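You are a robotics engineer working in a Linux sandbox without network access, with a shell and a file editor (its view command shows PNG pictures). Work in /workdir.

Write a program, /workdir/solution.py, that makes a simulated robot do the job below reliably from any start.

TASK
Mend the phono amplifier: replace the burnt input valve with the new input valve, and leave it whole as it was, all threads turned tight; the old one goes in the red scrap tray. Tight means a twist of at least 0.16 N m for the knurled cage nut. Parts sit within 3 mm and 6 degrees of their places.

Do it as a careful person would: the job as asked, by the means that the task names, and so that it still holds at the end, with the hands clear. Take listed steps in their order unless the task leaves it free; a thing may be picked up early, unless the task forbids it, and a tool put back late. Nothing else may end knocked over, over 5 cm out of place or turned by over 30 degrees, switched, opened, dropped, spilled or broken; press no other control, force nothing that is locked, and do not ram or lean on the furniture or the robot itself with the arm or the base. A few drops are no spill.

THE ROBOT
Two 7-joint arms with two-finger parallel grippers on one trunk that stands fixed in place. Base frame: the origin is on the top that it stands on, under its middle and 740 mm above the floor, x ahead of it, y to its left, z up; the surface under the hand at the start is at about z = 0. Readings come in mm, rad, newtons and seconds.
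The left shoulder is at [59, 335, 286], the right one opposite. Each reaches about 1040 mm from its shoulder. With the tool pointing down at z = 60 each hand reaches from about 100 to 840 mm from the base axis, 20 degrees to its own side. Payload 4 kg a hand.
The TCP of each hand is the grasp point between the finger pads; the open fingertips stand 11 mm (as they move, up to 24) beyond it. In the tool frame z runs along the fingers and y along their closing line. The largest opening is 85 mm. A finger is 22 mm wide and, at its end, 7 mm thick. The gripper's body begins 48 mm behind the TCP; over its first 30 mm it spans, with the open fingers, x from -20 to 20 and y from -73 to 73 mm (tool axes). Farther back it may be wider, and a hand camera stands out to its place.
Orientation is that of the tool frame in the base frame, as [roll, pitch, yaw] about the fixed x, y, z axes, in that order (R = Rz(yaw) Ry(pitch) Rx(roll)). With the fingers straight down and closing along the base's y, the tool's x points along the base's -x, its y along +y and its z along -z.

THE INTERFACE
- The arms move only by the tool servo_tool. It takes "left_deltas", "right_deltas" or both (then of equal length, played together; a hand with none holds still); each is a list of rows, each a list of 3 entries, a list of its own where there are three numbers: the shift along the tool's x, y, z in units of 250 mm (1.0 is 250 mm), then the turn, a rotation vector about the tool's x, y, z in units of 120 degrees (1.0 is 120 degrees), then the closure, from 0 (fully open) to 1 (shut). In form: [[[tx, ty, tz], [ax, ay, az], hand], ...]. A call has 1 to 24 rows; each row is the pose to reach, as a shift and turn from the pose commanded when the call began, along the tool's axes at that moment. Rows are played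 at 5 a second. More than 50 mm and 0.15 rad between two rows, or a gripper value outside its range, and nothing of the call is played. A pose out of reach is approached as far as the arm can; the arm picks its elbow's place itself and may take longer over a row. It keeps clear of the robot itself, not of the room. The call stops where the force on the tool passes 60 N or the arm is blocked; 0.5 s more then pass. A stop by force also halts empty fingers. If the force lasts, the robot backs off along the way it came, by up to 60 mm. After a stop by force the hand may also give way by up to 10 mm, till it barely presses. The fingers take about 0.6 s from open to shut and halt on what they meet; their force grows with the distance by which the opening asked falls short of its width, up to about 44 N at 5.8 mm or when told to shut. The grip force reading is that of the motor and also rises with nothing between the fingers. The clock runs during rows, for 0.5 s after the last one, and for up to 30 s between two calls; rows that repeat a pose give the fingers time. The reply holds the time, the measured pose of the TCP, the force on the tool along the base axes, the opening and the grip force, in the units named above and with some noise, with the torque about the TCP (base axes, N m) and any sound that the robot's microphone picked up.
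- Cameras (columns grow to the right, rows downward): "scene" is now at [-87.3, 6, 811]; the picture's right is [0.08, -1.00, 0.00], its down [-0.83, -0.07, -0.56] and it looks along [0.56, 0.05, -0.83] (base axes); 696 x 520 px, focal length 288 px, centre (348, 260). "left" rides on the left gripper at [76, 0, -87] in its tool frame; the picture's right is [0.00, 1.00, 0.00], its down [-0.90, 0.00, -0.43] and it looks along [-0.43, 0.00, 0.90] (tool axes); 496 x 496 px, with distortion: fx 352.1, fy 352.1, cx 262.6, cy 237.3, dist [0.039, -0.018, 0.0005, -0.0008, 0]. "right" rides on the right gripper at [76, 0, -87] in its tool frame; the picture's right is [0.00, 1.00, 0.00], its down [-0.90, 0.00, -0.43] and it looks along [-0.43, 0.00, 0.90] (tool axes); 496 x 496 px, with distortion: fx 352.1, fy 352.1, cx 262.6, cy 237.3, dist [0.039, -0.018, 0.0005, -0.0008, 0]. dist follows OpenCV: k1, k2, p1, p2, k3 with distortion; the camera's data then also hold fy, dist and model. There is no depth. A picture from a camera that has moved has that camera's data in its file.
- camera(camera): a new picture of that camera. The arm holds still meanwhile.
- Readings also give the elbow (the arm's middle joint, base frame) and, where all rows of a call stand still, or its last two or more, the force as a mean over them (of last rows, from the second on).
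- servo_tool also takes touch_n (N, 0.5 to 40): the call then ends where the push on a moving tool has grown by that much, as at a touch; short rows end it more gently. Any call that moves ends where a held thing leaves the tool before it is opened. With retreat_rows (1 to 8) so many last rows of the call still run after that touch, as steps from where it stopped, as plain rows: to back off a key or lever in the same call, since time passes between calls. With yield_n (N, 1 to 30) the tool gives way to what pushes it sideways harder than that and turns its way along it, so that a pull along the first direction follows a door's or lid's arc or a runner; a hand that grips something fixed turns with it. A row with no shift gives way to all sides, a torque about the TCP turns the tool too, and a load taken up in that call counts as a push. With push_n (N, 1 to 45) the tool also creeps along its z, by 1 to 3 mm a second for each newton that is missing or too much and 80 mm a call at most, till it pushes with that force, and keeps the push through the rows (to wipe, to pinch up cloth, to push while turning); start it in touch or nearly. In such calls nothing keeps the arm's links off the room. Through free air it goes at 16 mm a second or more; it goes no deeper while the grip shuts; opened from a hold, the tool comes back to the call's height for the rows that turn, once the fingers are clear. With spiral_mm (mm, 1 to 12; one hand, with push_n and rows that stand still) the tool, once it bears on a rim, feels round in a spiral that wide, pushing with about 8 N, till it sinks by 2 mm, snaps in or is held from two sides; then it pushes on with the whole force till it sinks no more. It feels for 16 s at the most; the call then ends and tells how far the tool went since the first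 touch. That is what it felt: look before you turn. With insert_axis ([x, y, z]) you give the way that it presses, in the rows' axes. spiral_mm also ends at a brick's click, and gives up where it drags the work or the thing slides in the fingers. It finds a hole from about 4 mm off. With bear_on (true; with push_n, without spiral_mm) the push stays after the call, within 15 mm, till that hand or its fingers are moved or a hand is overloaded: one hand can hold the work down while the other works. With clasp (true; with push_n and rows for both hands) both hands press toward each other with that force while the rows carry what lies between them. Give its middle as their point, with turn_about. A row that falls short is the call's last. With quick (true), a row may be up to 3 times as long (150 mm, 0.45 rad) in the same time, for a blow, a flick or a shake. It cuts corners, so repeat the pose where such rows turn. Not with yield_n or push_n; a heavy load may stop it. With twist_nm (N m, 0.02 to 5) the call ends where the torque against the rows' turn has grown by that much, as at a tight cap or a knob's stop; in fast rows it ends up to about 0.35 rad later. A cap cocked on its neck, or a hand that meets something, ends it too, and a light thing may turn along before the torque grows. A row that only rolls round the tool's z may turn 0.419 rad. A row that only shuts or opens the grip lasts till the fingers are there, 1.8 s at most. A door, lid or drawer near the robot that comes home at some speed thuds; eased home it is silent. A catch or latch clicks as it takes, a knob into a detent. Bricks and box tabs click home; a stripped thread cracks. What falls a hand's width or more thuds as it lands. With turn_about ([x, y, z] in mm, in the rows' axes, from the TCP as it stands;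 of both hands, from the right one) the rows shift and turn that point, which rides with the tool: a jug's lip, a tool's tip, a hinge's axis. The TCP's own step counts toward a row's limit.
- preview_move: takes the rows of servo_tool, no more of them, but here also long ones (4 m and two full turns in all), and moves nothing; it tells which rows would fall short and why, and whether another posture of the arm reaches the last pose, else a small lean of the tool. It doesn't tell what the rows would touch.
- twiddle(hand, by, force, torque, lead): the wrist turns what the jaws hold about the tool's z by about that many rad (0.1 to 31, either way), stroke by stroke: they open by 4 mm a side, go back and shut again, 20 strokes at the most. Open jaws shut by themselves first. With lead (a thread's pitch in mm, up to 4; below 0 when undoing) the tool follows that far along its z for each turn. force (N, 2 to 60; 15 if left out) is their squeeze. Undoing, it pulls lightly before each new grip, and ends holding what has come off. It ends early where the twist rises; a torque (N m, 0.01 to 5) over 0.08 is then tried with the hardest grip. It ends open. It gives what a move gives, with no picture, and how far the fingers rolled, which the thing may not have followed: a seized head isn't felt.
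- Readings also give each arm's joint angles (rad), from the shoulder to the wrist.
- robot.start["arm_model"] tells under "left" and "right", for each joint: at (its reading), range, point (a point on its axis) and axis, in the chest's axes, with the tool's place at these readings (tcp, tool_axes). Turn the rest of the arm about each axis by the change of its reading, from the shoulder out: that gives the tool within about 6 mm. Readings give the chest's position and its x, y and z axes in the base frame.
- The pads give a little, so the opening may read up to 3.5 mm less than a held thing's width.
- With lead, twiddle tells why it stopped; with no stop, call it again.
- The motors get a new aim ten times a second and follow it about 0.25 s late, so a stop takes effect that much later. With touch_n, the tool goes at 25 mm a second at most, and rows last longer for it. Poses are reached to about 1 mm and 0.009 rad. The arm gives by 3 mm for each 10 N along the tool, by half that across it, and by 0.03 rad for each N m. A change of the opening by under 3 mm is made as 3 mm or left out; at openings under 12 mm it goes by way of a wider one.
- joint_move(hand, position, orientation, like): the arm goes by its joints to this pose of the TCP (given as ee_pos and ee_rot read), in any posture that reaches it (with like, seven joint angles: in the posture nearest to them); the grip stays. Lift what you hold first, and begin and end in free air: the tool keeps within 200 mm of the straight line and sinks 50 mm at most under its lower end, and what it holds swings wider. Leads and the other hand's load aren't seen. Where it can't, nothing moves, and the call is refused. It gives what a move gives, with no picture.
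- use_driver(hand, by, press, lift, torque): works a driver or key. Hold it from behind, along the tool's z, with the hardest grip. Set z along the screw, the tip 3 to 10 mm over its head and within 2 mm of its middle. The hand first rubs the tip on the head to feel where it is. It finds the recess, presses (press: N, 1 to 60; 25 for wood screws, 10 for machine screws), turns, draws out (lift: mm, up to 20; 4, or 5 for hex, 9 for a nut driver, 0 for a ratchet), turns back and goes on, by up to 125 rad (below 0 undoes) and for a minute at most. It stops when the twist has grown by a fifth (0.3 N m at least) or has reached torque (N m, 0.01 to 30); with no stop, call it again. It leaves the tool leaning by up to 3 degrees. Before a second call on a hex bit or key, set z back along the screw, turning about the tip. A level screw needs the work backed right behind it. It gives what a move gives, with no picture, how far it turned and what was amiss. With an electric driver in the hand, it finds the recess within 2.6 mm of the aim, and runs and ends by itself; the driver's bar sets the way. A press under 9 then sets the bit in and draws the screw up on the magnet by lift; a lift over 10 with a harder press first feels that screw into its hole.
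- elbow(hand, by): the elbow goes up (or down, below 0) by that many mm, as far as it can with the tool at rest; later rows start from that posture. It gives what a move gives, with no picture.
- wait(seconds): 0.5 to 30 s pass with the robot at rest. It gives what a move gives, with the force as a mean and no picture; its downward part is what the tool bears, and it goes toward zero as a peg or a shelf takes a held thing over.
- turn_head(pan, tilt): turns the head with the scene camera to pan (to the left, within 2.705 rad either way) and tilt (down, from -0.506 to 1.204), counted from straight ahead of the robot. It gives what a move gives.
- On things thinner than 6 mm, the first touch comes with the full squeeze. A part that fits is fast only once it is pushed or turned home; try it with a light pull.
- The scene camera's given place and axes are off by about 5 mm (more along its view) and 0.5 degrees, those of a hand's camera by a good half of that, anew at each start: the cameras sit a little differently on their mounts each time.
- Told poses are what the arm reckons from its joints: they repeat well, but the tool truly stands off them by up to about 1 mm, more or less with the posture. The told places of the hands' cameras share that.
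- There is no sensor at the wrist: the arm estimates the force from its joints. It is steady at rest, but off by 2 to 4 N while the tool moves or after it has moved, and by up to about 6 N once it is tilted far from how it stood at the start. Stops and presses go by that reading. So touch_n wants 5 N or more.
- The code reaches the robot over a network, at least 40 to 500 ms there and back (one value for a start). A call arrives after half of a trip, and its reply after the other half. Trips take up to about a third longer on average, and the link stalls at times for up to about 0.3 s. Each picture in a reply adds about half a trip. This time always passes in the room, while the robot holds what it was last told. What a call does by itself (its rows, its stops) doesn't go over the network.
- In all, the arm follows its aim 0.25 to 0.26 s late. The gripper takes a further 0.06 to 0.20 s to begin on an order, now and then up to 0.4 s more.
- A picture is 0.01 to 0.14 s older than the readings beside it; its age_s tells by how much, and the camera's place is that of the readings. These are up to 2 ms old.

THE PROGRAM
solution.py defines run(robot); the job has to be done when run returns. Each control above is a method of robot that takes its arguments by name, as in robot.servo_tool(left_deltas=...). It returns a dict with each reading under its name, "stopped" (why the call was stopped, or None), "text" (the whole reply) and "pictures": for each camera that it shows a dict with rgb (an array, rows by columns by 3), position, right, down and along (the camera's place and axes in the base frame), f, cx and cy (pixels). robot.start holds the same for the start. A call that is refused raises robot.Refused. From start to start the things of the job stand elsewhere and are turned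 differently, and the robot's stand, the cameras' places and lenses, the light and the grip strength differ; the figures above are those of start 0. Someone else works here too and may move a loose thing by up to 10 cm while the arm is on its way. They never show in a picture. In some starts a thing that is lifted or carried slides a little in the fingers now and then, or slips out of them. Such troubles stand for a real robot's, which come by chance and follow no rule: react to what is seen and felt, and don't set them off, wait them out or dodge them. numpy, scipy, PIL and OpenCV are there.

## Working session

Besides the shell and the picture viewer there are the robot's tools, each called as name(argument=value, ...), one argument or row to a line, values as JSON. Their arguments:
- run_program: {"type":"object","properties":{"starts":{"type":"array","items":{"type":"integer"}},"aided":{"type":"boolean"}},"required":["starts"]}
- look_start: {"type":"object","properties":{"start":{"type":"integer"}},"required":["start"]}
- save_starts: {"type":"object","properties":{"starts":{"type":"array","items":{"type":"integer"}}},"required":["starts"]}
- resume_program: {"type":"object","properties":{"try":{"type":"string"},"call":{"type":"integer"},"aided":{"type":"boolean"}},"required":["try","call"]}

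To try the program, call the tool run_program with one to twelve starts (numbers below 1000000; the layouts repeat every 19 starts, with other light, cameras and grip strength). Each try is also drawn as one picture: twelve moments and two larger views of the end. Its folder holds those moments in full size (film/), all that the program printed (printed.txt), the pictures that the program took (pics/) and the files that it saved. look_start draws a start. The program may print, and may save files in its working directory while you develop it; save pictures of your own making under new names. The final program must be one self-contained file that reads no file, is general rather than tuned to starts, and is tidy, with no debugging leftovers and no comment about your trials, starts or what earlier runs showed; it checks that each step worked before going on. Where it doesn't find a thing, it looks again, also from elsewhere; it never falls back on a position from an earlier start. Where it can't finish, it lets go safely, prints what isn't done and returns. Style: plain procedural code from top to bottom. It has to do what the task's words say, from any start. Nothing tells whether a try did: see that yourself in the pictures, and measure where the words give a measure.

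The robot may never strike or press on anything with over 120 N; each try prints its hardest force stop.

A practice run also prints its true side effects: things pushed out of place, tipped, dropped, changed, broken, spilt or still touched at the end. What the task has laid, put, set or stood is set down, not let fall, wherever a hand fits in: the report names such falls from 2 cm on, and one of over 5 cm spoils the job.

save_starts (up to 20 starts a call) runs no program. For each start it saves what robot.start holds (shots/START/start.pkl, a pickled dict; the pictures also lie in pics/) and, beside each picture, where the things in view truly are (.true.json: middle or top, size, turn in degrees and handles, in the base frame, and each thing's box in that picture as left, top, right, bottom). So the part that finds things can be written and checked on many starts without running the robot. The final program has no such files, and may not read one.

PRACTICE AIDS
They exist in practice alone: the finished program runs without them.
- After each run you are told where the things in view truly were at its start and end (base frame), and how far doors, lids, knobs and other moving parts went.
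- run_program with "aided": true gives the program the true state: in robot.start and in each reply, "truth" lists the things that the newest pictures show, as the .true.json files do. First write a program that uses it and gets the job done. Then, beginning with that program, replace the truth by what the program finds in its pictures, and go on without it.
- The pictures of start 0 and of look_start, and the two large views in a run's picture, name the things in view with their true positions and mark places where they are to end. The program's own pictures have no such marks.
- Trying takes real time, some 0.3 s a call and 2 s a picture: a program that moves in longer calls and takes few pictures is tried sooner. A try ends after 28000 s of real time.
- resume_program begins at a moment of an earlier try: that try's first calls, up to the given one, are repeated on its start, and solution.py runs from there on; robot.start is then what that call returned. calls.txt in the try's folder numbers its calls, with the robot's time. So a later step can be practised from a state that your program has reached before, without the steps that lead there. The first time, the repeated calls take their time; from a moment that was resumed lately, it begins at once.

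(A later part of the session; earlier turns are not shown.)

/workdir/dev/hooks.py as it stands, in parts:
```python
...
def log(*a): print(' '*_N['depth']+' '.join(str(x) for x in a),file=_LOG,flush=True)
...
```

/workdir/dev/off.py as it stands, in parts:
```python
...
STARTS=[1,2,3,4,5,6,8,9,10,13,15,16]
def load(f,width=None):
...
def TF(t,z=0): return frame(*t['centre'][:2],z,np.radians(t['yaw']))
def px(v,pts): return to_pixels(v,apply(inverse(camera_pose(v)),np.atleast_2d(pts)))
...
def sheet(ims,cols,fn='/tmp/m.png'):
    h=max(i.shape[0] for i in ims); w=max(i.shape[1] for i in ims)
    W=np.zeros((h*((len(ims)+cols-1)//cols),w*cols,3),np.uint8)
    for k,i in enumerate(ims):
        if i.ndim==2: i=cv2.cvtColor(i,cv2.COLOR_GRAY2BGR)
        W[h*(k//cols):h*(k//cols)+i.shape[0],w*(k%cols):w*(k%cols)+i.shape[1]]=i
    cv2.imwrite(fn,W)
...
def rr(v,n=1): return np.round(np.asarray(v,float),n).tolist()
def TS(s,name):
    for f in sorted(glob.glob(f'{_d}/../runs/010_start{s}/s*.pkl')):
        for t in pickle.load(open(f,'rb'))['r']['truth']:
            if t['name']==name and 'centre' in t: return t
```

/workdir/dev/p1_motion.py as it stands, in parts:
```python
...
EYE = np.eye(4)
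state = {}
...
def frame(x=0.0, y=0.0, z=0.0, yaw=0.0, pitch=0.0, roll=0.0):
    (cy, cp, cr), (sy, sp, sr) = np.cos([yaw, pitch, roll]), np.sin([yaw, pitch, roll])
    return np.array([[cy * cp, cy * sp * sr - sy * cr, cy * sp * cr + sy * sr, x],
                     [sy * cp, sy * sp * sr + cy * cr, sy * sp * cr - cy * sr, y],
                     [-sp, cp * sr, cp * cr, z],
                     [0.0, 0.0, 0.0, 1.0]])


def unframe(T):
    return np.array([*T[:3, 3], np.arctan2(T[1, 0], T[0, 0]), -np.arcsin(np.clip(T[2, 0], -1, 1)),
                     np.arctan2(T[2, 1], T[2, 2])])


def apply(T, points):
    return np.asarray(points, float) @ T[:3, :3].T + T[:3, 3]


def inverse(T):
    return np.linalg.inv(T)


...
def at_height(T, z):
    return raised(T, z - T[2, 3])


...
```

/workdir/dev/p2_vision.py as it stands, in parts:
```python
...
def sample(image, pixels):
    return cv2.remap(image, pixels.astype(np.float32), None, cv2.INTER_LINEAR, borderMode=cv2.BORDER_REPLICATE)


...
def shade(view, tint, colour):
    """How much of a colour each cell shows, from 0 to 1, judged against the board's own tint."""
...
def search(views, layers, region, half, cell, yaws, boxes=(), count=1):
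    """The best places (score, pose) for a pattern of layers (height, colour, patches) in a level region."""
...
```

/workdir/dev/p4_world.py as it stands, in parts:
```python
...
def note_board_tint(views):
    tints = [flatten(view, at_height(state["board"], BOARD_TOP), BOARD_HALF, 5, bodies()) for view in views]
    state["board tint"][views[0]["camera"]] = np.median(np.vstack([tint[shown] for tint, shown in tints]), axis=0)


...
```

```bash
cd /workdir/dev; cat p5_job.py hooks.py off.py t9.py build.sh
```

```text
def descend(hand, goal, beyond=0.0):
    """Goes down to a pose, slowly at the end, until it touches; returns how far above the pose it ended."""
    a, b = ends_of(hand, goal)
    over, near, under = (b + [0, 0, dz, 0, 0, 0] for dz in (a[2] - b[2], min(7.0, a[2] - b[2]), -beyond))
    follow(hand, between(a, over, 5) + between(over, near, 20) + between(near, under, 1.6), touch_n=6)
    return tool(hand)[2, 3] - goal[2, 3]


def grasp(name, hand, grip):
    """Takes hold of a part where it is seen to be."""
    kind = kind_of(name)
    take_over(hand)
    state["asked"][hand], _ = opening_for(name, state["poses"][name] @ grip, obstacles((name,)))
    travel(hand, state["poses"][name] @ grip @ frame(z=-HOVER))
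    if not spot_part(hand, name):
        state["missing"].add("amp" if name in state["seated"] else name)
        raise Trouble(f"the {name} isn't where it was")
    goal = state["poses"][name] @ grip
    a, over = ends_of(hand, goal @ frame(z=-HOVER + 10))
    end = over + np.append(goal[:3, 3] - over[:3], np.zeros(3))
    if follow(hand, between(a, over, 20) + between(over, end, 20), touch_n=9)["stopped"]:
        if gap(tool(hand), goal)[0] > 3.5:
            state["missing"].add("amp" if name in state["seated"] else name)
            raise Trouble(f"the fingers met something on the way to the {name}")
    look(hand)
    in_hand = inverse(tool(hand)) @ state["poses"][name]
    in_hand[1, 3] = (inverse(grip))[1, 3]
    set_jaws(hand, WIDTH[kind] - 6.5)
    if not is_holding(hand, name):
        state["missing"].add("amp" if name in state["seated"] else name)
        raise Trouble(f"the fingers didn't close on the {name}")
    return inverse(in_hand)


def lift(name, hand, grip, slowly):
    """Raises a gripped part, the first bit slowly."""
    state["held"] = {"name": name, "hand": hand, "grip": grip}
    state["seated"].discard(name)
    state["poses"].pop(name)
    state["spots"].pop(name, None)
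    a, b = ends_of(hand, raised(tool(hand), slowly))
    follow(hand, between(a, b, 2.5) + between(b, b + [0, 0, 20, 0, 0, 0], 10))
    check_load(hand)


def release(hand, pose):
    """Lets go of the held part, notes where it is left and backs the hand off."""
    name = state["held"]["name"]
    width, _ = opening_for(name, tool(hand), obstacles())
    set_jaws(hand, width)
    state["held"], state["poses"][name] = None, pose
    move(hand, tool(hand) @ frame(z=-HOVER), 15)


def set_down(pose):
    """Carries the held part to a pose on a level surface and leaves it there."""
    held = state["held"]
    hand = held["hand"]
    travel(hand, raised(pose @ held["grip"], 25))
    check_load(hand)
    short = descend(hand, pose @ held["grip"], 6)
    if short > 4 or not is_holding(hand, held["name"]):
        raise Trouble(f"the {held['name']} didn't come down on its place")
    shift(hand, (0, 0, 1.0))
    release(hand, pose)


def put_aside(rest, next_hand, next_grips):
    held = state["held"]
    pose = choose_spot(held["name"], held["hand"], held["grip"], rest, next_hand, next_grips)
    if pose is None:
        raise Trouble(f"there is no room for the {held['name']}")
    set_down(pose)


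def amp_hand(name):
    """The hand that reaches a part's seat best."""
    return max(state["hands"], key=lambda hand: max(reach_merit(hand, seat(name) @ grip) for grip in
                                                    top_grips(kind_of(name))) + 0.3 * (hand == state["hand"]))


def stand_up(name):
    """Stands a lying round part on its foot, laying it down elsewhere first if the slanted grip doesn't fit."""
    kind = kind_of(name)
    slanted = [side_grip(kind, np.pi, lean) for lean in (0.87, 0.78, 0.96)]
    for _ in range(3):
        choice = choose_grip(name, slanted, least_room=4)
        if choice:
            lift(name, choice[0], grasp(name, *choice), 5)
            put_aside(upright(kind), amp_hand(name), top_grips(kind)[::4])
            return
        choice = choose_grip(name, [side_grip(kind, heading, lean) for heading in (0, np.pi) for lean in (0, -0.3, 0.3)])
        if not choice:
            raise Trouble(f"no hand can get at the {name}")
        lift(name, choice[0], grasp(name, *choice), 5)
        put_aside(laid(kind), choice[0], slanted[:1])
    raise Trouble(f"the {name} can't be stood up")


def stroke(hand, turn, **options):
    """Grips the nut, turns it (anticlockwise above 0), lets go and turns back, following the thread."""
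    count = int(abs(turn) / 0.41) + 1
    rolls = [frame(yaw=-turn * i / count) for i in range(count + 1)]
    shut, opened = WIDTH["nut"] - 6.5, WIDTH["nut"] + 9
    rise = frame(z=-turn * PITCH / (2 * np.pi))
    steps = rolls + [rolls[-1]] + rolls[-2::-1] + [rise]
    return play(hand, steps, [shut] * (count + 1) + [opened] * (count + 2), **options)


def nut_grip(name, pose, hand, roll):
    heading = bearing_of(hand, pose @ FLIP) + np.pi + roll
    return frame(z=GRIP_HEIGHT["nut"], yaw=heading - unframe(pose)[3]) @ FLIP


def unscrew(name):
    hand = amp_hand(name)
    grip = grasp(name, hand, nut_grip(name, seat(name), hand, -1.9))
    for _ in range(8):
        if stroke(hand, 3.8)["stopped"]:
            raise Trouble(f"the {name} doesn't turn")
    for _ in range(3):
        if "come off" in call("twiddle", hand=hand, by=-20, lead=-PITCH, force=30)["text"]:
            state["asked"][hand] = WIDTH["nut"] - 6.5
            lift(name, hand, frame(z=GRIP_HEIGHT["nut"]) @ FLIP, 8)
            return
    raise Trouble(f"the {name} doesn't come off")


def take_off(name):
    kind = kind_of(name)
    if kind == "nut":
        unscrew(name)
    else:
        choice = choose_grip(name, top_grips(kind))
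        if not choice:
            raise Trouble(f"no hand can get at the {name}")
        lift(name, choice[0], grasp(name, *choice), 15)


def remove(name):
    take_off(name)
    put_aside(upright(kind_of(name)), state["hand"], [state["held"]["grip"]])


def scrap(name):
    """Lays the held valve in the tray, leaning so that it settles on its side."""
    take_off(name)
    held, options = state["held"], []
    hand = held["hand"]
    for yaw in np.arange(0, 2 * np.pi, np.pi / 12):
        for lean in (0.75, 0.55):
            foot = state["poses"]["tray"] @ frame(yaw=yaw) @ frame(-26, 0, TRAY_FLOOR + 6 * np.sin(lean), pitch=lean)
            goal = foot @ frame(z=HEIGHT["valve"] + GRIP_HEIGHT["valve"]) @ FLIP
            if reach_merit(hand, goal) > 0:
                options.append((reach_merit(hand, goal) + lean + 0.2 * abs(np.cos(yaw)), goal))
    goal = best_option(options, lambda T: (clearance(apply(T, hand_points(36)), obstacles()) - 3) / 8)
    if goal is None:
        raise Trouble("the tray is out of reach")
    set_down(goal @ inverse(held["grip"]))
    look(hand)
    state["poses"].pop(name)


def seat_options(name):
    """A part's seat, and with a cost its turned forms that fit as well."""
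    kind = kind_of(name)
    turns = np.arange(24) * np.pi / 12 if kind in ROUND else (0, np.pi)
    return [(0.0 if turn == 0 or kind in ("valve", "nut") else 1.0, seat(name) @ frame(yaw=turn)) for turn in turns]


def refit(name):
    kind = kind_of(name)
    if kind == "nut":
        hand = amp_hand(name)
        choice = choose_grip(name, top_grips(kind), seat_options(name))
    else:
        choice = choose_grip(name, top_grips(kind), seat_options(name))
    if not choice:
        raise Trouble(f"no hand can take the {name} to its place")
    hand = choice[0]
    lift(name, hand, grasp(name, *choice), 5)
    held = state["held"]
    if kind == "nut":
        turned = nut_grip(name, seat(name), hand, 1.9) @ inverse(held["grip"])
        turn = frame(yaw=unframe(turned)[3])
    else:
        others, points = obstacles(), hand_points(WIDTH[kind] + 10)
        target = best_option([(reach_merit(hand, pose @ held["grip"]) - cost, pose) for cost, pose in seat_options(name)
                              if reach_merit(hand, pose @ held["grip"]) > 0],
                             lambda pose: (clearance(apply(pose @ held["grip"], points), others) + 1) / 12)
        turn = inverse(seat(name)) @ target
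    for height in {"valve": (55, 14), "shield": (70,), "bar": (45, 20), "cage": (90, 20), "nut": (40, 16)}[kind]:
        goal = raised(seat(name) @ turn @ held["grip"], height)
        if gap(tool(hand), goal)[0] > 80 or height > 30:
            travel(hand, goal)
        else:
            descend(hand, goal)
        view = check_load(hand)
        track_amp([view], 1.5)
        if kind == "valve" and height > 30:
            pose, quality = measure([view], "socket", state["poses"]["amp"], 1.5)
            if quality > 0.5:
                place_amp(pose)
    goal = seat(name) @ turn @ held["grip"]
    short = descend(hand, goal, 3)
    if kind in ("valve", "shield"):
        play(hand, [EYE] * 5, push_n=25, spiral_mm=3)
    elif short > (7 if kind == "nut" else 3):
        play(hand, [EYE] * 5, push_n=8, spiral_mm=3)
    check_load(hand)
    if kind == "nut":
        stroke(hand, -3.8, push_n=6)
        look(hand)
        for _ in range(6):
            if stroke(hand, -3.8, twist_nm=0.15)["stopped"]:
                break
        for _ in range(3):
            if "stopped" in call("twiddle", hand=hand, by=31, lead=PITCH, force=15, torque=0.24)["text"]:
                break
    state["seated"].add(name)
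    release(hand, seat(name))
    spot_part(hand, name)


def run(robot):
    state.update(robot=robot, reading={}, tool={}, skins={}, poses={}, spots={}, held=None, hands=[], hand="left",
                 seated=set(SEATS) - {"new valve"}, missing=set(), mount={name: EYE for name in HANDS + ("scene",)},
                 surroundings=[box(EYE, (-900, 1200), (-900, 900), (0, 300))], asked={hand: FULL_WIDTH for hand in HANDS})
    state["board tint"] = {}
    note_readings(robot.start)
    overview(0.0, 1.0)
    distance = {hand: gap(frame(*SHOULDER[hand]), state["poses"]["tray"])[0] for hand in HANDS}
    for hand in sorted(HANDS, key=lambda hand: -abs(distance[hand] - 520)):
        calibrate(hand)
    find_part("new valve")
    set_places_aside()
    stand_up("new valve")
    for name in ("first nut", "second nut", "cage", "bar", "shield"):
        remove(name)
    scrap("burnt valve")
    for name in ("new valve", "shield", "bar", "cage", "first nut", "second nut"):
        refit(name)
    for hand in HANDS:
        retire(hand)


# ---------------- development hooks ----------------
import pickle, time, traceback, copy, sys
_LOG=open('log.txt','w'); _N={'call':0,'depth':0,'truth':{}}
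def _r(v,n=1): return np.round(np.asarray(v,float),n).tolist()
def _P(T):
    u=unframe(T); return '%s%s'%(_r(u[:3]),_r(np.degrees(u[3:])))
def _f(v):
    if isinstance(v,np.ndarray): return (_P(v@FLIP)+'^' if v[2,2]<-0.2 else _P(v)) if v.shape==(4,4) else str(_r(v,3 if v.size>3 else 1))
    if isinstance(v,dict): return 'view' if 'told' in v else '{}'
    if isinstance(v,(list,tuple)): return '('+','.join(_f(x) for x in v[:4])+(',..' if len(v)>4 else '')+')'
    if isinstance(v,float): return '%.2f'%v
    return str(v)[:40]
def log(*a): print(' '*_N['depth']+' '.join(str(x) for x in a),file=_LOG,flush=True)
_call=call
def call(control,**k):
    r=_call(control,**k); _N['call']+=1
    for t in r.get('truth',[]):
        if 'centre' in t: _N['truth'].setdefault(t['name'],[])
    for n in {t['name'] for t in r.get('truth',[]) if 'centre' in t}: _N['truth'][n]=[t for t in r['truth'] if t['name']==n and 'centre' in t]
    if control=='camera':
        pickle.dump({k_:v for k_,v in state.items() if k_ not in('robot','skins','reading','bare')}|{'width':{h:reading(h,'width') for h in HANDS},'truth':r.get('truth'),'camera':k['camera']},open('st%04d.pkl'%_N['call'],'wb'))
        log('#%d'%_N['call'],'camera',k['camera'])
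    else:
        h=k.get('hand') or ('left' if 'left_deltas' in k else 'right')
        ex=[l[:230] for l in r['text'].split('\n') if l and not l.startswith(('left_','right_','clock','chest','head pan')) and 'joints allow' not in l]
        log('#%d'%_N['call'],'t%.0f'%r['clock'],control[:5],h[0],len(k.get(h+'_deltas',[])),{a:b for a,b in k.items() if 'deltas' not in a and a!='hand'} or '',_P(tool(h)@FLIP),'F',r[h+'_force'],'Tz',r[h+'_wrist_torque'][2],'w',r[h+'_width'],'g',r[h+'_gripper_force'],'q',_r(r[h+'_joint angles'][2::2]),ex or '')
    return r
def _wrap(name,pre=True):
    f=globals()[name]
    def g(*a,**k):
        if pre: log('>',name,*[_f(x) for x in a]); _N['depth']+=1
        t=time.process_time()
        try: r=f(*a,**k)
        except Trouble as e: log('!! Trouble',e); raise
        finally:
            if pre: _N['depth']-=1
        dt=time.process_time()-t
        if not pre: log('=',name,*[_f(x) for x in a if isinstance(x,str)],_f(r),'cpu%.1f'%dt if dt>1 else '')
        elif r is not None and name!='check_load' and name!='survey': log('<',name,_f(r))
        if name=='check_load' and state['held']: log('  in hand',_P(inverse(state['held']['grip']@FLIP)))
        return r
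    globals()[name]=g
for _n in 'overview calibrate survey find_part inspect_valve spot_part check_load grasp lift release set_down stand_up unscrew remove scrap refit descend recover final_check press_home screw_on'.split():
    if _n in globals(): _wrap(_n)
for _n in 'measure search choose_grip choose_spot fit'.split(): _wrap(_n,False)
_run=run
def run(robot):
    try: _run(robot)
    except Exception as e:
        log(traceback.format_exc()); print('EXC',repr(e)[:200])
    log('mounts',{h:_P(m) for h,m in state['mount'].items()})
import sys,glob,pickle,json,os
import numpy as np, cv2
_d=os.path.dirname(os.path.abspath(__file__))
for _p in sorted(glob.glob(_d+'/p[0-9]_*.py')): exec(compile(open(_p).read(),_p,'exec'))
state['mount']={k:np.eye(4) for k in ('scene','left','right')}
STARTS=[1,2,3,4,5,6,8,9,10,13,15,16]
def load(f,width=None):
    b=f[:-4]; rgb=cv2.imread(b+'.png')[:,:,::-1]
    if os.path.exists(b+'.pkl'):
        d=pickle.load(open(b+'.pkl','rb')); P=d['pic']; r=d['r']; cam=os.path.basename(b).split('_')[1]
    else:
        P=json.load(open(b+'.json')); P={k:(np.array(v) if isinstance(v,list) else v) for k,v in P.items()}; r={}; cam=b.split('_')[-1]
    P['rgb']=rgb
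    v=make_view(cam,P,width or r.get(cam+'_width',85)); v['r']=r; v['raw']=rgb.copy(); v['name']=b
    return v
def T_(v,name,k=0):
    L=[t for t in v['r'].get('truth',[]) if t['name']==name and 'centre' in t]
    return L[k] if len(L)>k else None
def TF(t,z=0): return frame(*t['centre'][:2],z,np.radians(t['yaw']))
def px(v,pts): return to_pixels(v,apply(inverse(camera_pose(v)),np.atleast_2d(pts)))
def draw(v,pts,sc=2,img=None,col=(0,255,255)):
    if img is None: img=cv2.resize(v['raw'][:,:,::-1],None,fx=sc,fy=sc,interpolation=cv2.INTER_CUBIC)
    for p in px(v,pts): cv2.circle(img,tuple(int(x) for x in np.round(((p+.5)*sc-.5)*16)),12,col,-1,cv2.LINE_AA,4)
    return img
def sheet(ims,cols,fn='/tmp/m.png'):
    h=max(i.shape[0] for i in ims); w=max(i.shape[1] for i in ims)
    W=np.zeros((h*((len(ims)+cols-1)//cols),w*cols,3),np.uint8)
    for k,i in enumerate(ims):
        if i.ndim==2: i=cv2.cvtColor(i,cv2.COLOR_GRAY2BGR)
        W[h*(k//cols):h*(k//cols)+i.shape[0],w*(k%cols):w*(k%cols)+i.shape[1]]=i
    cv2.imwrite(fn,W)
def u8(rgb): return np.ascontiguousarray((np.clip(rgb,0,1)*255).astype(np.uint8)[:,:,::-1])
def rr(v,n=1): return np.round(np.asarray(v,float),n).tolist()
def TS(s,name):
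    for f in sorted(glob.glob(f'{_d}/../runs/010_start{s}/s*.pkl')):
        for t in pickle.load(open(f,'rb'))['r']['truth']:
            if t['name']==name and 'centre' in t: return t
from off import *
import time
cal={s:(h,M,A) for s,h,M,A in pickle.load(open('cal2.pkl','rb'))}
def err(P,t,sym=360,off=0):
    return rr(P[:2,3]-t['centre'][:2],1)+[round(float(np.degrees(unframe(P)[3])-t['yaw']+off+sym/2)%sym-sym/2,1)]
import off
for s in STARTS:
    state.update(reading={},tool={},skins={},poses={},spots={},held=None,hands=['left','right'],hand='left',seated=set(SEATS)-{'new valve'},missing=set(),mount={k:EYE for k in('scene','left','right')},asked={}); state['board tint']={}
    h=cal[s][0]; state['mount'][h]=cal[s][1]; state['hand']=h; state['tool']={k:rest_pose(k) for k in HANDS}
    L=lambda pat:[{**load(f),'load':[]} for f in sorted(glob.glob(f'../runs/010_start{s}/s*_{pat}.png'))]
    off.call=lambda *a,**k:None; off.look=lambda c:L('home')[0]
    overview(0,1); o=[s,'amp',err(state['poses']['amp'],TS(s,'valve cage'))]
    V=L('amphigh'); note_board_tint(V); sc,P=search(V,PATTERNS['amp'],state['board'],(420,240),3,np.radians(np.arange(0,360,3)))[0]; o+=['%.2f'%sc,err(P,TS(s,'valve cage'))]
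    place_amp(cal[s][2]); Q=[[v] for v in L('survey')+V]+[[]]*4; off.view_of=lambda *a:Q.pop(0)
    V=survey(); o+=['tray',err(state['poses']['tray'],TS(s,'scrap tray'),180),'board',err(state['board'],TS(s,'beige work board'),180),'blocks',[rr(apply(inverse(state['board']),p[:3,3])[:2],0) for n,p in state['poses'].items() if 'block' in n]]
    t=TS(s,'new input valve')
    c=search(V,[(21,'grey',LYING_VALVE)],state['board'],(430,230),2,np.radians(np.arange(0,360,10)),bodies(),3); o+=['\n   ']+['%.2f@%.0f'%(a,np.linalg.norm(P[:2,3]-t['centre'][:2])) for a,P in c]
    V=L('valve')
    if V:
        if V[0]['camera']!=h: note_board_tint(V)
        for g in(11,0):
            sc,P=match_lying_valve(V,'new valve',np.array(t['centre']),g,20,np.radians(np.arange(0,360,4))); G=P@inverse(laid('valve'))
            fl=match_lying_valve(V,'new valve',np.array(t['centre']),g,20,unframe(G)[3]+np.radians(np.arange(160,200,4)))[0]
            o+=[g,'%.2f/%.2f'%(sc,fl),err(G,t,360,-90)]
    t0=time.time(); set_places_aside(); o+=[{n:rr(apply(inverse(state['board']),sp['body'][0][0][:3,3])[:2],0) for n,sp in state['spots'].items()},'%.1fs'%(time.time()-t0)]
    print(*o)
#!/bin/bash
cd /workdir/dev; cat p1_motion.py p2_vision.py p3_models.py p4_world.py p5_job.py > ../solution.py; [ "$1" = final ] || cat hooks.py >> ../solution.py; python -m py_compile ../solution.py
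```

```bash
cd /workdir/dev; ls ../runs; ls ../runs/010_start1 | head -50; cat > t10.py <<'E'
from off import *
cal={s:(h,M,A) for s,h,M,A in pickle.load(open('cal2.pkl','rb'))}
ims=[]
for s in STARTS:
    state['mount']={k:EYE for k in('scene','left','right')}; h=cal[s][0]; state['mount'][h]=cal[s][1]
    t=TS(s,'new input valve')
    fs=sorted(glob.glob(f'../runs/010_start{s}/s*_valve.png'))
    print(s,h,t,[load(f)['camera'] for f in fs])
    for f in fs[:2]:
        v=load(f)
        T=frame(*t['centre'],np.radians(t['yaw']+90))
        x,y=np.meshgrid(np.arange(-45,45,.25),np.arange(-20,20,.25))
        p=px(v,apply(T,np.column_stack([x.ravel(),y.ravel(),0*x.ravel()])))
        im=cv2.remap(v['raw'][:,:,::-1].copy(),p.reshape(*x.shape,2).astype(np.float32),None,cv2.INTER_CUBIC)
        cv2.putText(im,f"{s} {v['camera']==h}",(2,12),0,.45,(0,0,255),1)
        for xx in(-26,0,26): cv2.line(im,(int((xx+45)*4),0),(int((xx+45)*4),12),(0,255,0),1)
        ims.append(im)
sheet(ims,4)
E
python t10.py
```

```text
002_start0
003_start0
004_start0
005_start0
006_start0
007_start0
008_start0
009_start1
009_start10
009_start2
009_start3
009_start4
009_start5
010_start1
010_start10
010_start13
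010_start15
010_start16
010_start2
010_start3
010_start4
010_start5
010_start6
010_start8
010_start9
011_start1
calls.txt
film
film.png
log.txt
pics
printed.txt
s001_scene_home.pkl
s001_scene_home.png
s002_left_amphigh.pkl
s002_left_amphigh.png
s003_left_amp.pkl
s003_left_amp.png
s004_left_amp.pkl
s004_left_amp.png
s005_left_amp.pkl
s005_left_amp.png
s006_left_survey.pkl
s006_left_survey.png
s007_left_survey.pkl
s007_left_survey.png
s008_left_survey.pkl
s008_left_survey.png
s009_left_valvehigh.pkl
s009_left_valvehigh.png
s010_left_valve.pkl
s010_left_valve.png
s011_left_valve.pkl
s011_left_valve.png
solution.py
1 left {'name': 'new input valve', 'centre': [305.0, -73.0, 21.0], 'size': [21.0, 20.0, 52.0], 'yaw': -163.0, 'tilt': 92, 'foot_top_z': [8.0, 34.0]} ['left', 'left']
2 left {'name': 'new input valve', 'centre': [501.0, -75.0, 21.0], 'size': [21.0, 20.0, 52.0], 'yaw': 173.0, 'tilt': 92, 'foot_top_z': [8.0, 34.0]} ['left', 'left']
3 left {'name': 'new input valve', 'centre': [570.0, 198.0, 21.0], 'size': [21.0, 20.0, 52.0], 'yaw': -60.0, 'tilt': 92, 'foot_top_z': [8.0, 34.0]} ['left', 'left']
4 right {'name': 'new input valve', 'centre': [544.0, 15.0, 21.0], 'size': [21.0, 20.0, 52.0], 'yaw': 42.0, 'tilt': 92, 'foot_top_z': [8.0, 34.0]} ['right', 'right']
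5 left {'name': 'new input valve', 'centre': [428.0, 42.0, 21.0], 'size': [21.0, 20.0, 52.0], 'yaw': 120.0, 'tilt': 92, 'foot_top_z': [8.0, 34.0]} ['left', 'left']
6 left {'name': 'new input valve', 'centre': [660.0, 135.0, 21.0], 'size': [21.0, 20.0, 52.0], 'yaw': 64.0, 'tilt': 92, 'foot_top_z': [8.0, 34.0]} ['left', 'left']
8 left {'name': 'new input valve', 'centre': [656.0, 142.0, 21.0], 'size': [21.0, 20.0, 52.0], 'yaw': 137.0, 'tilt': 90, 'foot_top_z': [7.0, 35.0]} ['left', 'left']
9 left {'name': 'new input valve', 'centre': [597.0, 329.0, 21.0], 'size': [21.0, 20.0, 52.0], 'yaw': 88.0, 'tilt': 92, 'foot_top_z': [8.0, 34.0]} ['left', 'left']
10 left {'name': 'new input valve', 'centre': [356.0, 216.0, 21.0], 'size': [21.0, 20.0, 52.0], 'yaw': 156.0, 'tilt': 92, 'foot_top_z': [8.0, 34.0]} ['left', 'left']
13 right {'name': 'new input valve', 'centre': [236.0, 103.0, 21.0], 'size': [21.0, 20.0, 52.0], 'yaw': -4.0, 'tilt': 92, 'foot_top_z': [8.0, 34.0]} ['right', 'right']
15 left {'name': 'new input valve', 'centre': [657.0, -44.0, 10.0], 'size': [21.0, 20.0, 52.0], 'yaw': 159.0, 'tilt': 90, 'foot_top_z': [-2.0, 23.0]} ['right', 'right']
16 right {'name': 'new input valve', 'centre': [686.0, 17.0, 21.0], 'size': [21.0, 20.0, 52.0], 'yaw': -149.0, 'tilt': 92, 'foot_top_z': [8.0, 34.0]} []
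```

View /tmp/m.png

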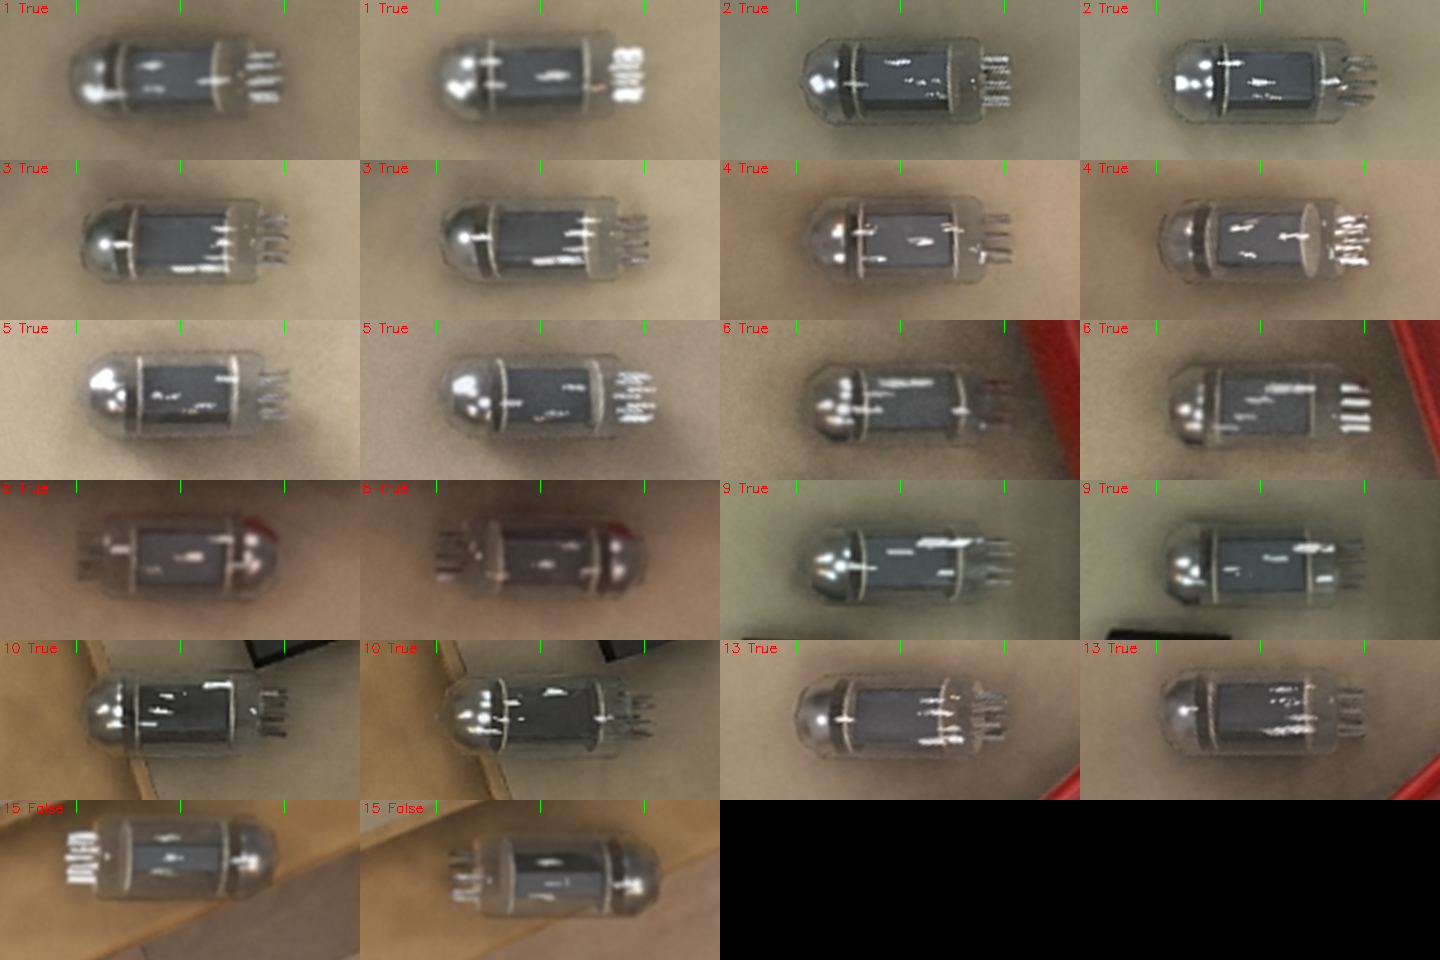

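```bash
cd /workdir/dev; cat > t11.py <<'E'
from off import *
cal={s:(h,M,A) for s,h,M,A in pickle.load(open('cal2.pkl','rb'))}
F=[];ims=[]
for s in STARTS:
    if s in(15,16):continue
    state['mount']={k:EYE for k in('scene','left','right')}; h=cal[s][0]; state['mount'][h]=cal[s][1]
    t=TS(s,'new input valve')
    for f in sorted(glob.glob(f'../runs/010_start{s}/s*_valve.png')):
        v=load(f)
        T=frame(*t['centre'],np.radians(t['yaw']+(90 if t['tilt']==90 else -90)))
        x,y=np.meshgrid(np.arange(-45,45,.5),np.arange(-20,20,.5))
        p=px(v,apply(T,np.column_stack([x.ravel(),y.ravel(),0*x.ravel()]))).reshape(*x.shape,2)
        tint=sample(v['tint'],p); L=np.log(sample(v['lab'],p)[...,0]+8)
        ring=(abs(y)>14)|(abs(x)>34)
        tint=tint-np.median(tint[ring],0); L=L-np.median(L[ring])
        gx=cv2.Sobel(L,-1,1,0)/4; gy=cv2.Sobel(L,-1,0,1)/4
        f_=[np.clip(-tint[...,0]/.24,0,1),np.clip(-L/.7,0,1),np.clip(L/.5,0,1),np.clip(abs(gx)/.15,0,1),np.clip(abs(gy)/.15,0,1)]
        F.append(f_); ims+=[(cv2.resize(a,None,fx=1.5,fy=1.5)*255).astype(np.uint8) for a in f_]
F=np.array(F); M=F.mean(0)
sheet(ims[::1][:5*8],5,'/tmp/a.png')
D=F-F[...,::-1,::-1]
sheet([(cv2.resize(a,None,fx=3,fy=3)*255).astype(np.uint8) for k in range(5) for a in (M[k],np.clip(.5+D[:,k].mean(0)/(D[:,k].std(0)+.05)/5,0,1))],2)
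E
python t11.py
```

```text
(no output)
```

View /tmp/m.png

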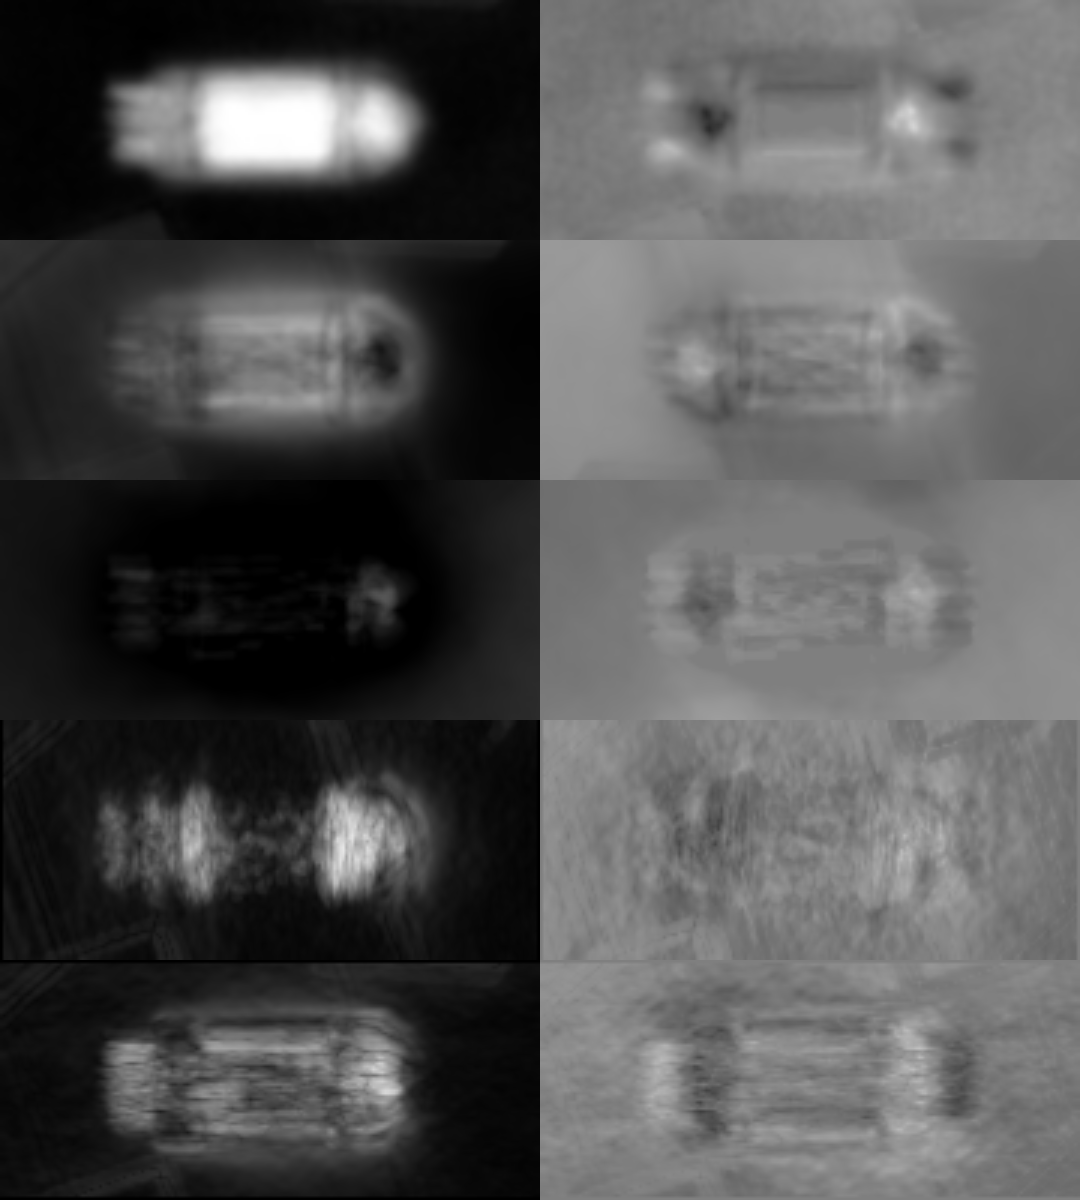

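View /tmp/a.png

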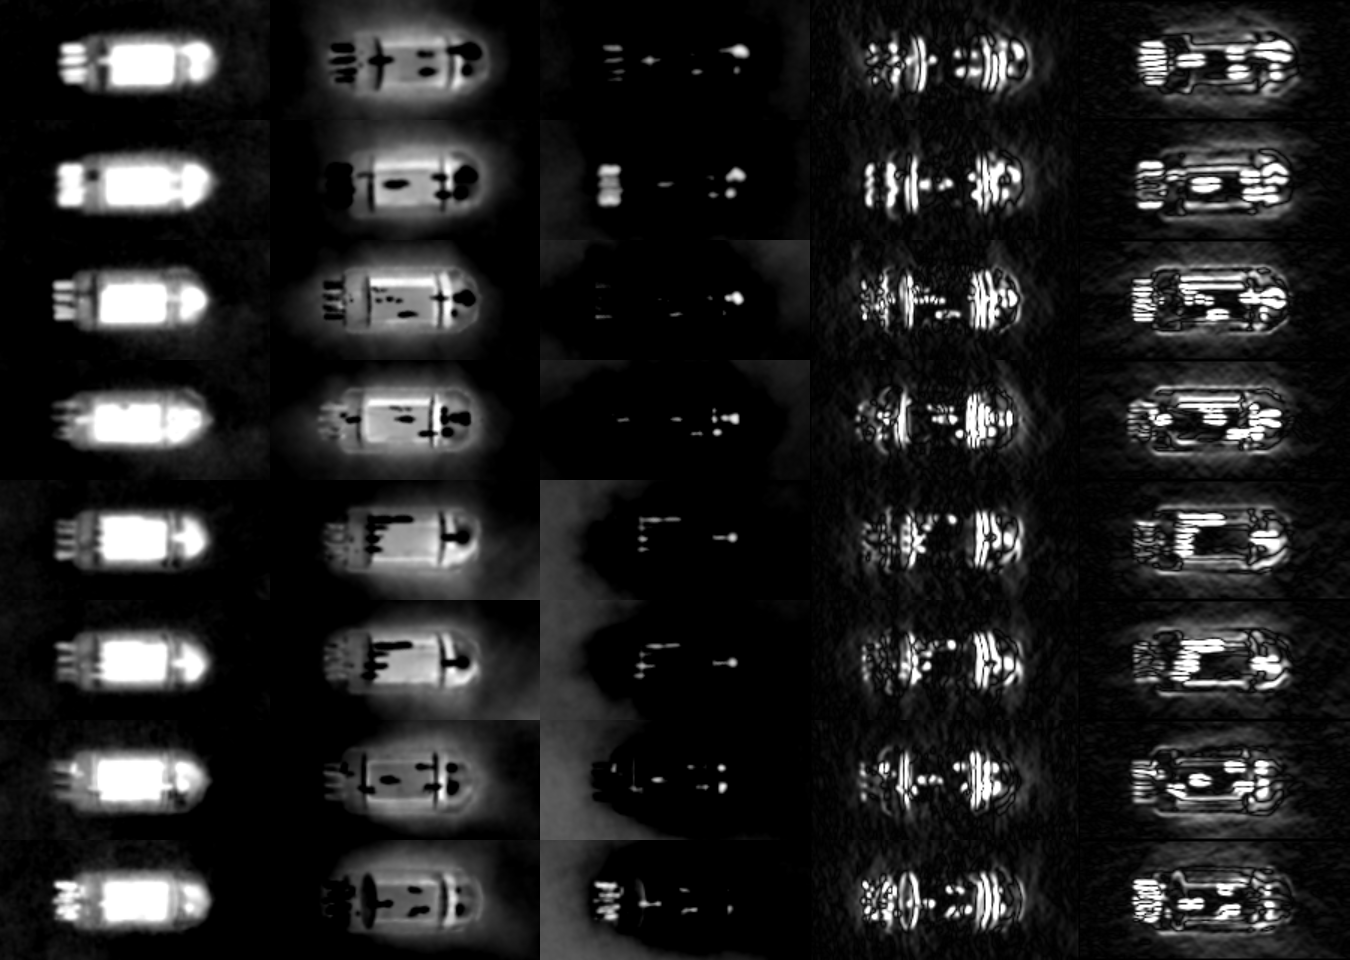

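```bash
cd /workdir/dev; cat > t12.py <<'E'
from off import *
import off
cal={s:(h,M,A) for s,h,M,A in pickle.load(open('cal2.pkl','rb'))}
SYM=[(1,(-11,11),(-6,6)),(-0.3,(-11,11),(9,14)),(-0.3,(-11,11),(-14,-9)),(-0.25,(12.5,15),(-8,8)),(-0.25,(-15,-12.5),(-8,8)),
  (0.3,(16,24),(-4,4)),(0.3,(-24,-16),(-4,4))]+[(-0.1,x,y) for x in((15,26),(-26,-15)) for y in((10,15),(-15,-10))]+[(-0.05,(29,35),(-8,8)),(-0.05,(-35,-29),(-8,8))]
def err(P,t,sym=360,off=0):
    d=apply(inverse(P),t['centre'])
    return rr(d[:2],1)+[round(float(np.degrees(unframe(P)[3])-t['yaw']+off+sym/2)%sym-sym/2,1)]
for s in STARTS[:-1]:
    state.update(poses={}); state['board tint']={}
    state['mount']={k:EYE for k in('scene','left','right')}; h=cal[s][0]; state['mount'][h]=cal[s][1]
    t=TS(s,'new input valve'); state['board']=TF(TS(s,'beige work board'))
    L=lambda pat:[{**load(f),'load':[]} for f in sorted(glob.glob(f'../runs/010_start{s}/s*_{pat}.png'))]
    note_board_tint(L('amphigh')); V=L('valve'); 
    if V[0]['camera']!=h: state['board tint'][V[0]['camera']]=state['board tint'][h]
    for VV in([V[0]],[V[1]],V,L('valvehigh')):
      if not VV: continue
      o=[s,len(VV)]
      for z in (t['centre'][2],31-t['centre'][2])[:len(VV)]:
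        sc,P=search(VV,[(z,'grey',SYM)],frame(*t['centre'][:2]),(58,58),0.8,np.radians(np.arange(0,180,3)))[0]
        P=at_height(P,z)
        if np.cos(unframe(P)[3]-np.radians(t['yaw']+(90 if t['tilt']==90 else -90)))<0: P=P@frame(yaw=np.pi)
        o+=['%.2f'%sc,err(P,t,180,90)]
        if z!=t['centre'][2]: continue
        x,y=np.meshgrid(np.arange(-30,30.1,.5),np.arange(-12,12.1,.5)); cs=[]
        for v in VV:
            p=px(v,apply(P,np.column_stack([x.ravel(),y.ravel(),0*x.ravel()]))).reshape(*x.shape,2)
            g=shade(v,sample(v['tint'],p),'grey'); Lg=np.log(sample(v['lab'],p)[...,0]+8)
            gx=np.clip(abs(cv2.Sobel(Lg,-1,1,0))/.6,0,1); gy=np.clip(abs(cv2.Sobel(Lg,-1,0,1))/.6,0,1)
            def d(a,x0,x1,y0,y1):
                m=(x>=x0)&(x<=x1)&(abs(y)>=y0)&(abs(y)<=y1); return (a-a[::-1,::-1])[m].mean()
            cs.append([d(g,16,20,0,4),-d(g,23,27,4,7),-d(gy-gx,22,27,0,7),d(gy,15,20,0,8),d(gx,14,20,0,8)])
        o+=[rr(np.mean(cs,0),2),'%.2f'%np.mean(cs,0).sum()]
      print(*o)
E
python t12.py
```

```text
1 1 1.19 [-1.1, -1.4, -5.0] [0.38, 0.07, 0.4, 0.25, 0.22] 1.32
1 1 1.18 [0.4, -1.8, -2.0] [0.19, 0.26, 0.06, 0.3, 0.15] 0.98
1 2 1.17 [-0.4, -1.5, -2.0] [0.27, 0.22, 0.22, 0.25, 0.19] 1.15 0.98 [-0.8, -3.1, -2.0]
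1 1 1.17 [-1.0, -0.6, -2.0] [0.34, 0.23, 0.2, 0.36, 0.09] 1.22
2 1 1.13 [0.9, -0.7, -2.0] [0.61, 0.18, 0.41, 0.33, 0.24] 1.77
2 1 0.99 [3.4, -1.1, -2.0] [0.59, -0.22, 0.12, 0.26, 0.3] 1.04
2 2 1.03 [1.7, -0.5, -2.0] [0.54, -0.0, 0.29, 0.24, 0.22] 1.29 0.97 [-0.3, -3.3, -2.0]
2 1 1.11 [0.9, -0.7, -2.0] [0.61, 0.1, 0.19, 0.41, 0.38] 1.70
3 1 1.10 [0.4, 0.7, 3.0] [0.58, 0.09, 0.31, 0.4, 0.22] 1.61
3 1 1.07 [0.7, -0.4, 3.0] [0.56, 0.09, 0.17, 0.35, 0.32] 1.50
3 2 1.08 [0.4, 0.7, 3.0] [0.58, 0.07, 0.24, 0.38, 0.26] 1.52 0.96 [-1.4, 0.8, -0.0]
3 1 1.05 [1.1, 0.3, -0.0] [0.62, -0.04, 0.09, 0.39, 0.22] 1.28
4 1 1.03 [1.7, 0.7, 0.0] [0.39, 0.07, 0.16, 0.33, 0.32] 1.27
4 1 1.13 [-0.0, -0.0, -3.0] [0.26, 0.33, 0.38, 0.08, 0.06] 1.11
4 2 1.06 [1.1, 0.1, -3.0] [0.27, 0.12, 0.21, 0.14, 0.22] 0.96 0.92 [-0.1, 2.3, 0.0]
4 1 0.98 [2.2, 1.2, 0.0] [0.51, -0.05, -0.09, 0.35, 0.39] 1.12
5 1 1.08 [2.0, -3.0, 0.0] [0.4, -0.1, -0.02, 0.25, 0.38] 0.92
5 1 1.16 [2.0, -1.3, 3.0] [0.16, 0.12, 0.27, 0.08, 0.07] 0.71
5 2 1.11 [1.6, -2.0, 3.0] [0.29, 0.11, 0.18, 0.19, 0.2] 0.98 0.96 [3.6, -3.3, 3.0]
5 1 1.05 [1.8, -3.1, 3.0] [0.36, 0.09, 0.11, 0.3, 0.27] 1.13
6 1 0.93 [3.2, 0.7, -1.0] [0.58, -0.06, 0.07, 0.34, 0.37] 1.31
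6 1 1.12 [1.9, 1.7, 2.0] [0.11, 0.21, 0.39, 0.05, 0.32] 1.07
6 2 1.01 [2.2, 1.0, 2.0] [0.22, 0.1, 0.28, 0.14, 0.3] 1.04 0.91 [4.1, 2.7, 2.0]
8 1 1.03 [-0.5, 0.6, 1.0] [0.32, 0.07, 0.12, 0.34, 0.35] 1.19
8 1 0.98 [-1.7, 0.7, 1.0] [0.49, 0.16, 0.36, 0.42, 0.28] 1.70
8 2 0.99 [-1.1, 1.2, 1.0] [0.41, 0.11, 0.25, 0.34, 0.34] 1.44 0.88 [-2.6, 2.0, 4.0]
9 1 1.01 [3.2, 0.2, -1.0] [0.29, -0.13, 0.11, 0.16, 0.34] 0.78
9 1 0.94 [0.7, 0.9, -4.0] [0.38, -0.06, 0.16, 0.14, 0.24] 0.86
9 2 0.94 [2.3, 1.0, -4.0] [0.34, -0.14, 0.13, 0.17, 0.32] 0.82 0.82 [5.4, 2.2, -4.0]
9 1 0.99 [3.2, 0.2, -1.0] [0.39, -0.21, 0.09, 0.38, 0.31] 0.96
10 1 0.90 [1.1, -3.0, 3.0] [0.32, 0.03, 0.15, 0.25, 0.3] 1.05
10 1 0.95 [3.4, -2.1, 3.0] [0.41, 0.0, 0.05, 0.34, 0.4] 1.20
10 2 0.89 [2.6, -2.4, 3.0] [0.37, -0.0, 0.01, 0.23, 0.34] 0.94 0.77 [5.0, -4.1, 3.0]
10 1 0.94 [1.6, -2.0, 3.0] [0.38, 0.06, 0.11, 0.12, 0.38] 1.05
13 1 1.05 [-0.8, -0.8, 1.0] [0.47, 0.3, 0.39, 0.25, 0.13] 1.54
13 1 1.04 [0.1, -2.4, 1.0] [0.42, 0.11, 0.37, 0.26, 0.36] 1.52
13 2 1.03 [0.2, -1.6, -2.0] [0.43, 0.09, 0.37, 0.24, 0.28] 1.40 0.88 [-2.3, -2.5, 1.0]
13 1 1.02 [0.1, -0.8, -2.0] [0.48, 0.08, 0.3, 0.28, 0.23] 1.37
15 1 0.95 [1.4, 6.7, -3.0] [0.48, 0.47, 0.33, 0.19, 0.0] 1.47
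15 1 0.87 [-4.1, 1.8, 0.0] [0.74, 0.09, 0.44, 0.31, 0.12] 1.70
15 2 0.66 [1.1, 3.8, 0.0] [0.38, 0.06, 0.14, 0.08, 0.08] 0.73 0.74 [3.6, 4.0, 0.0]
```

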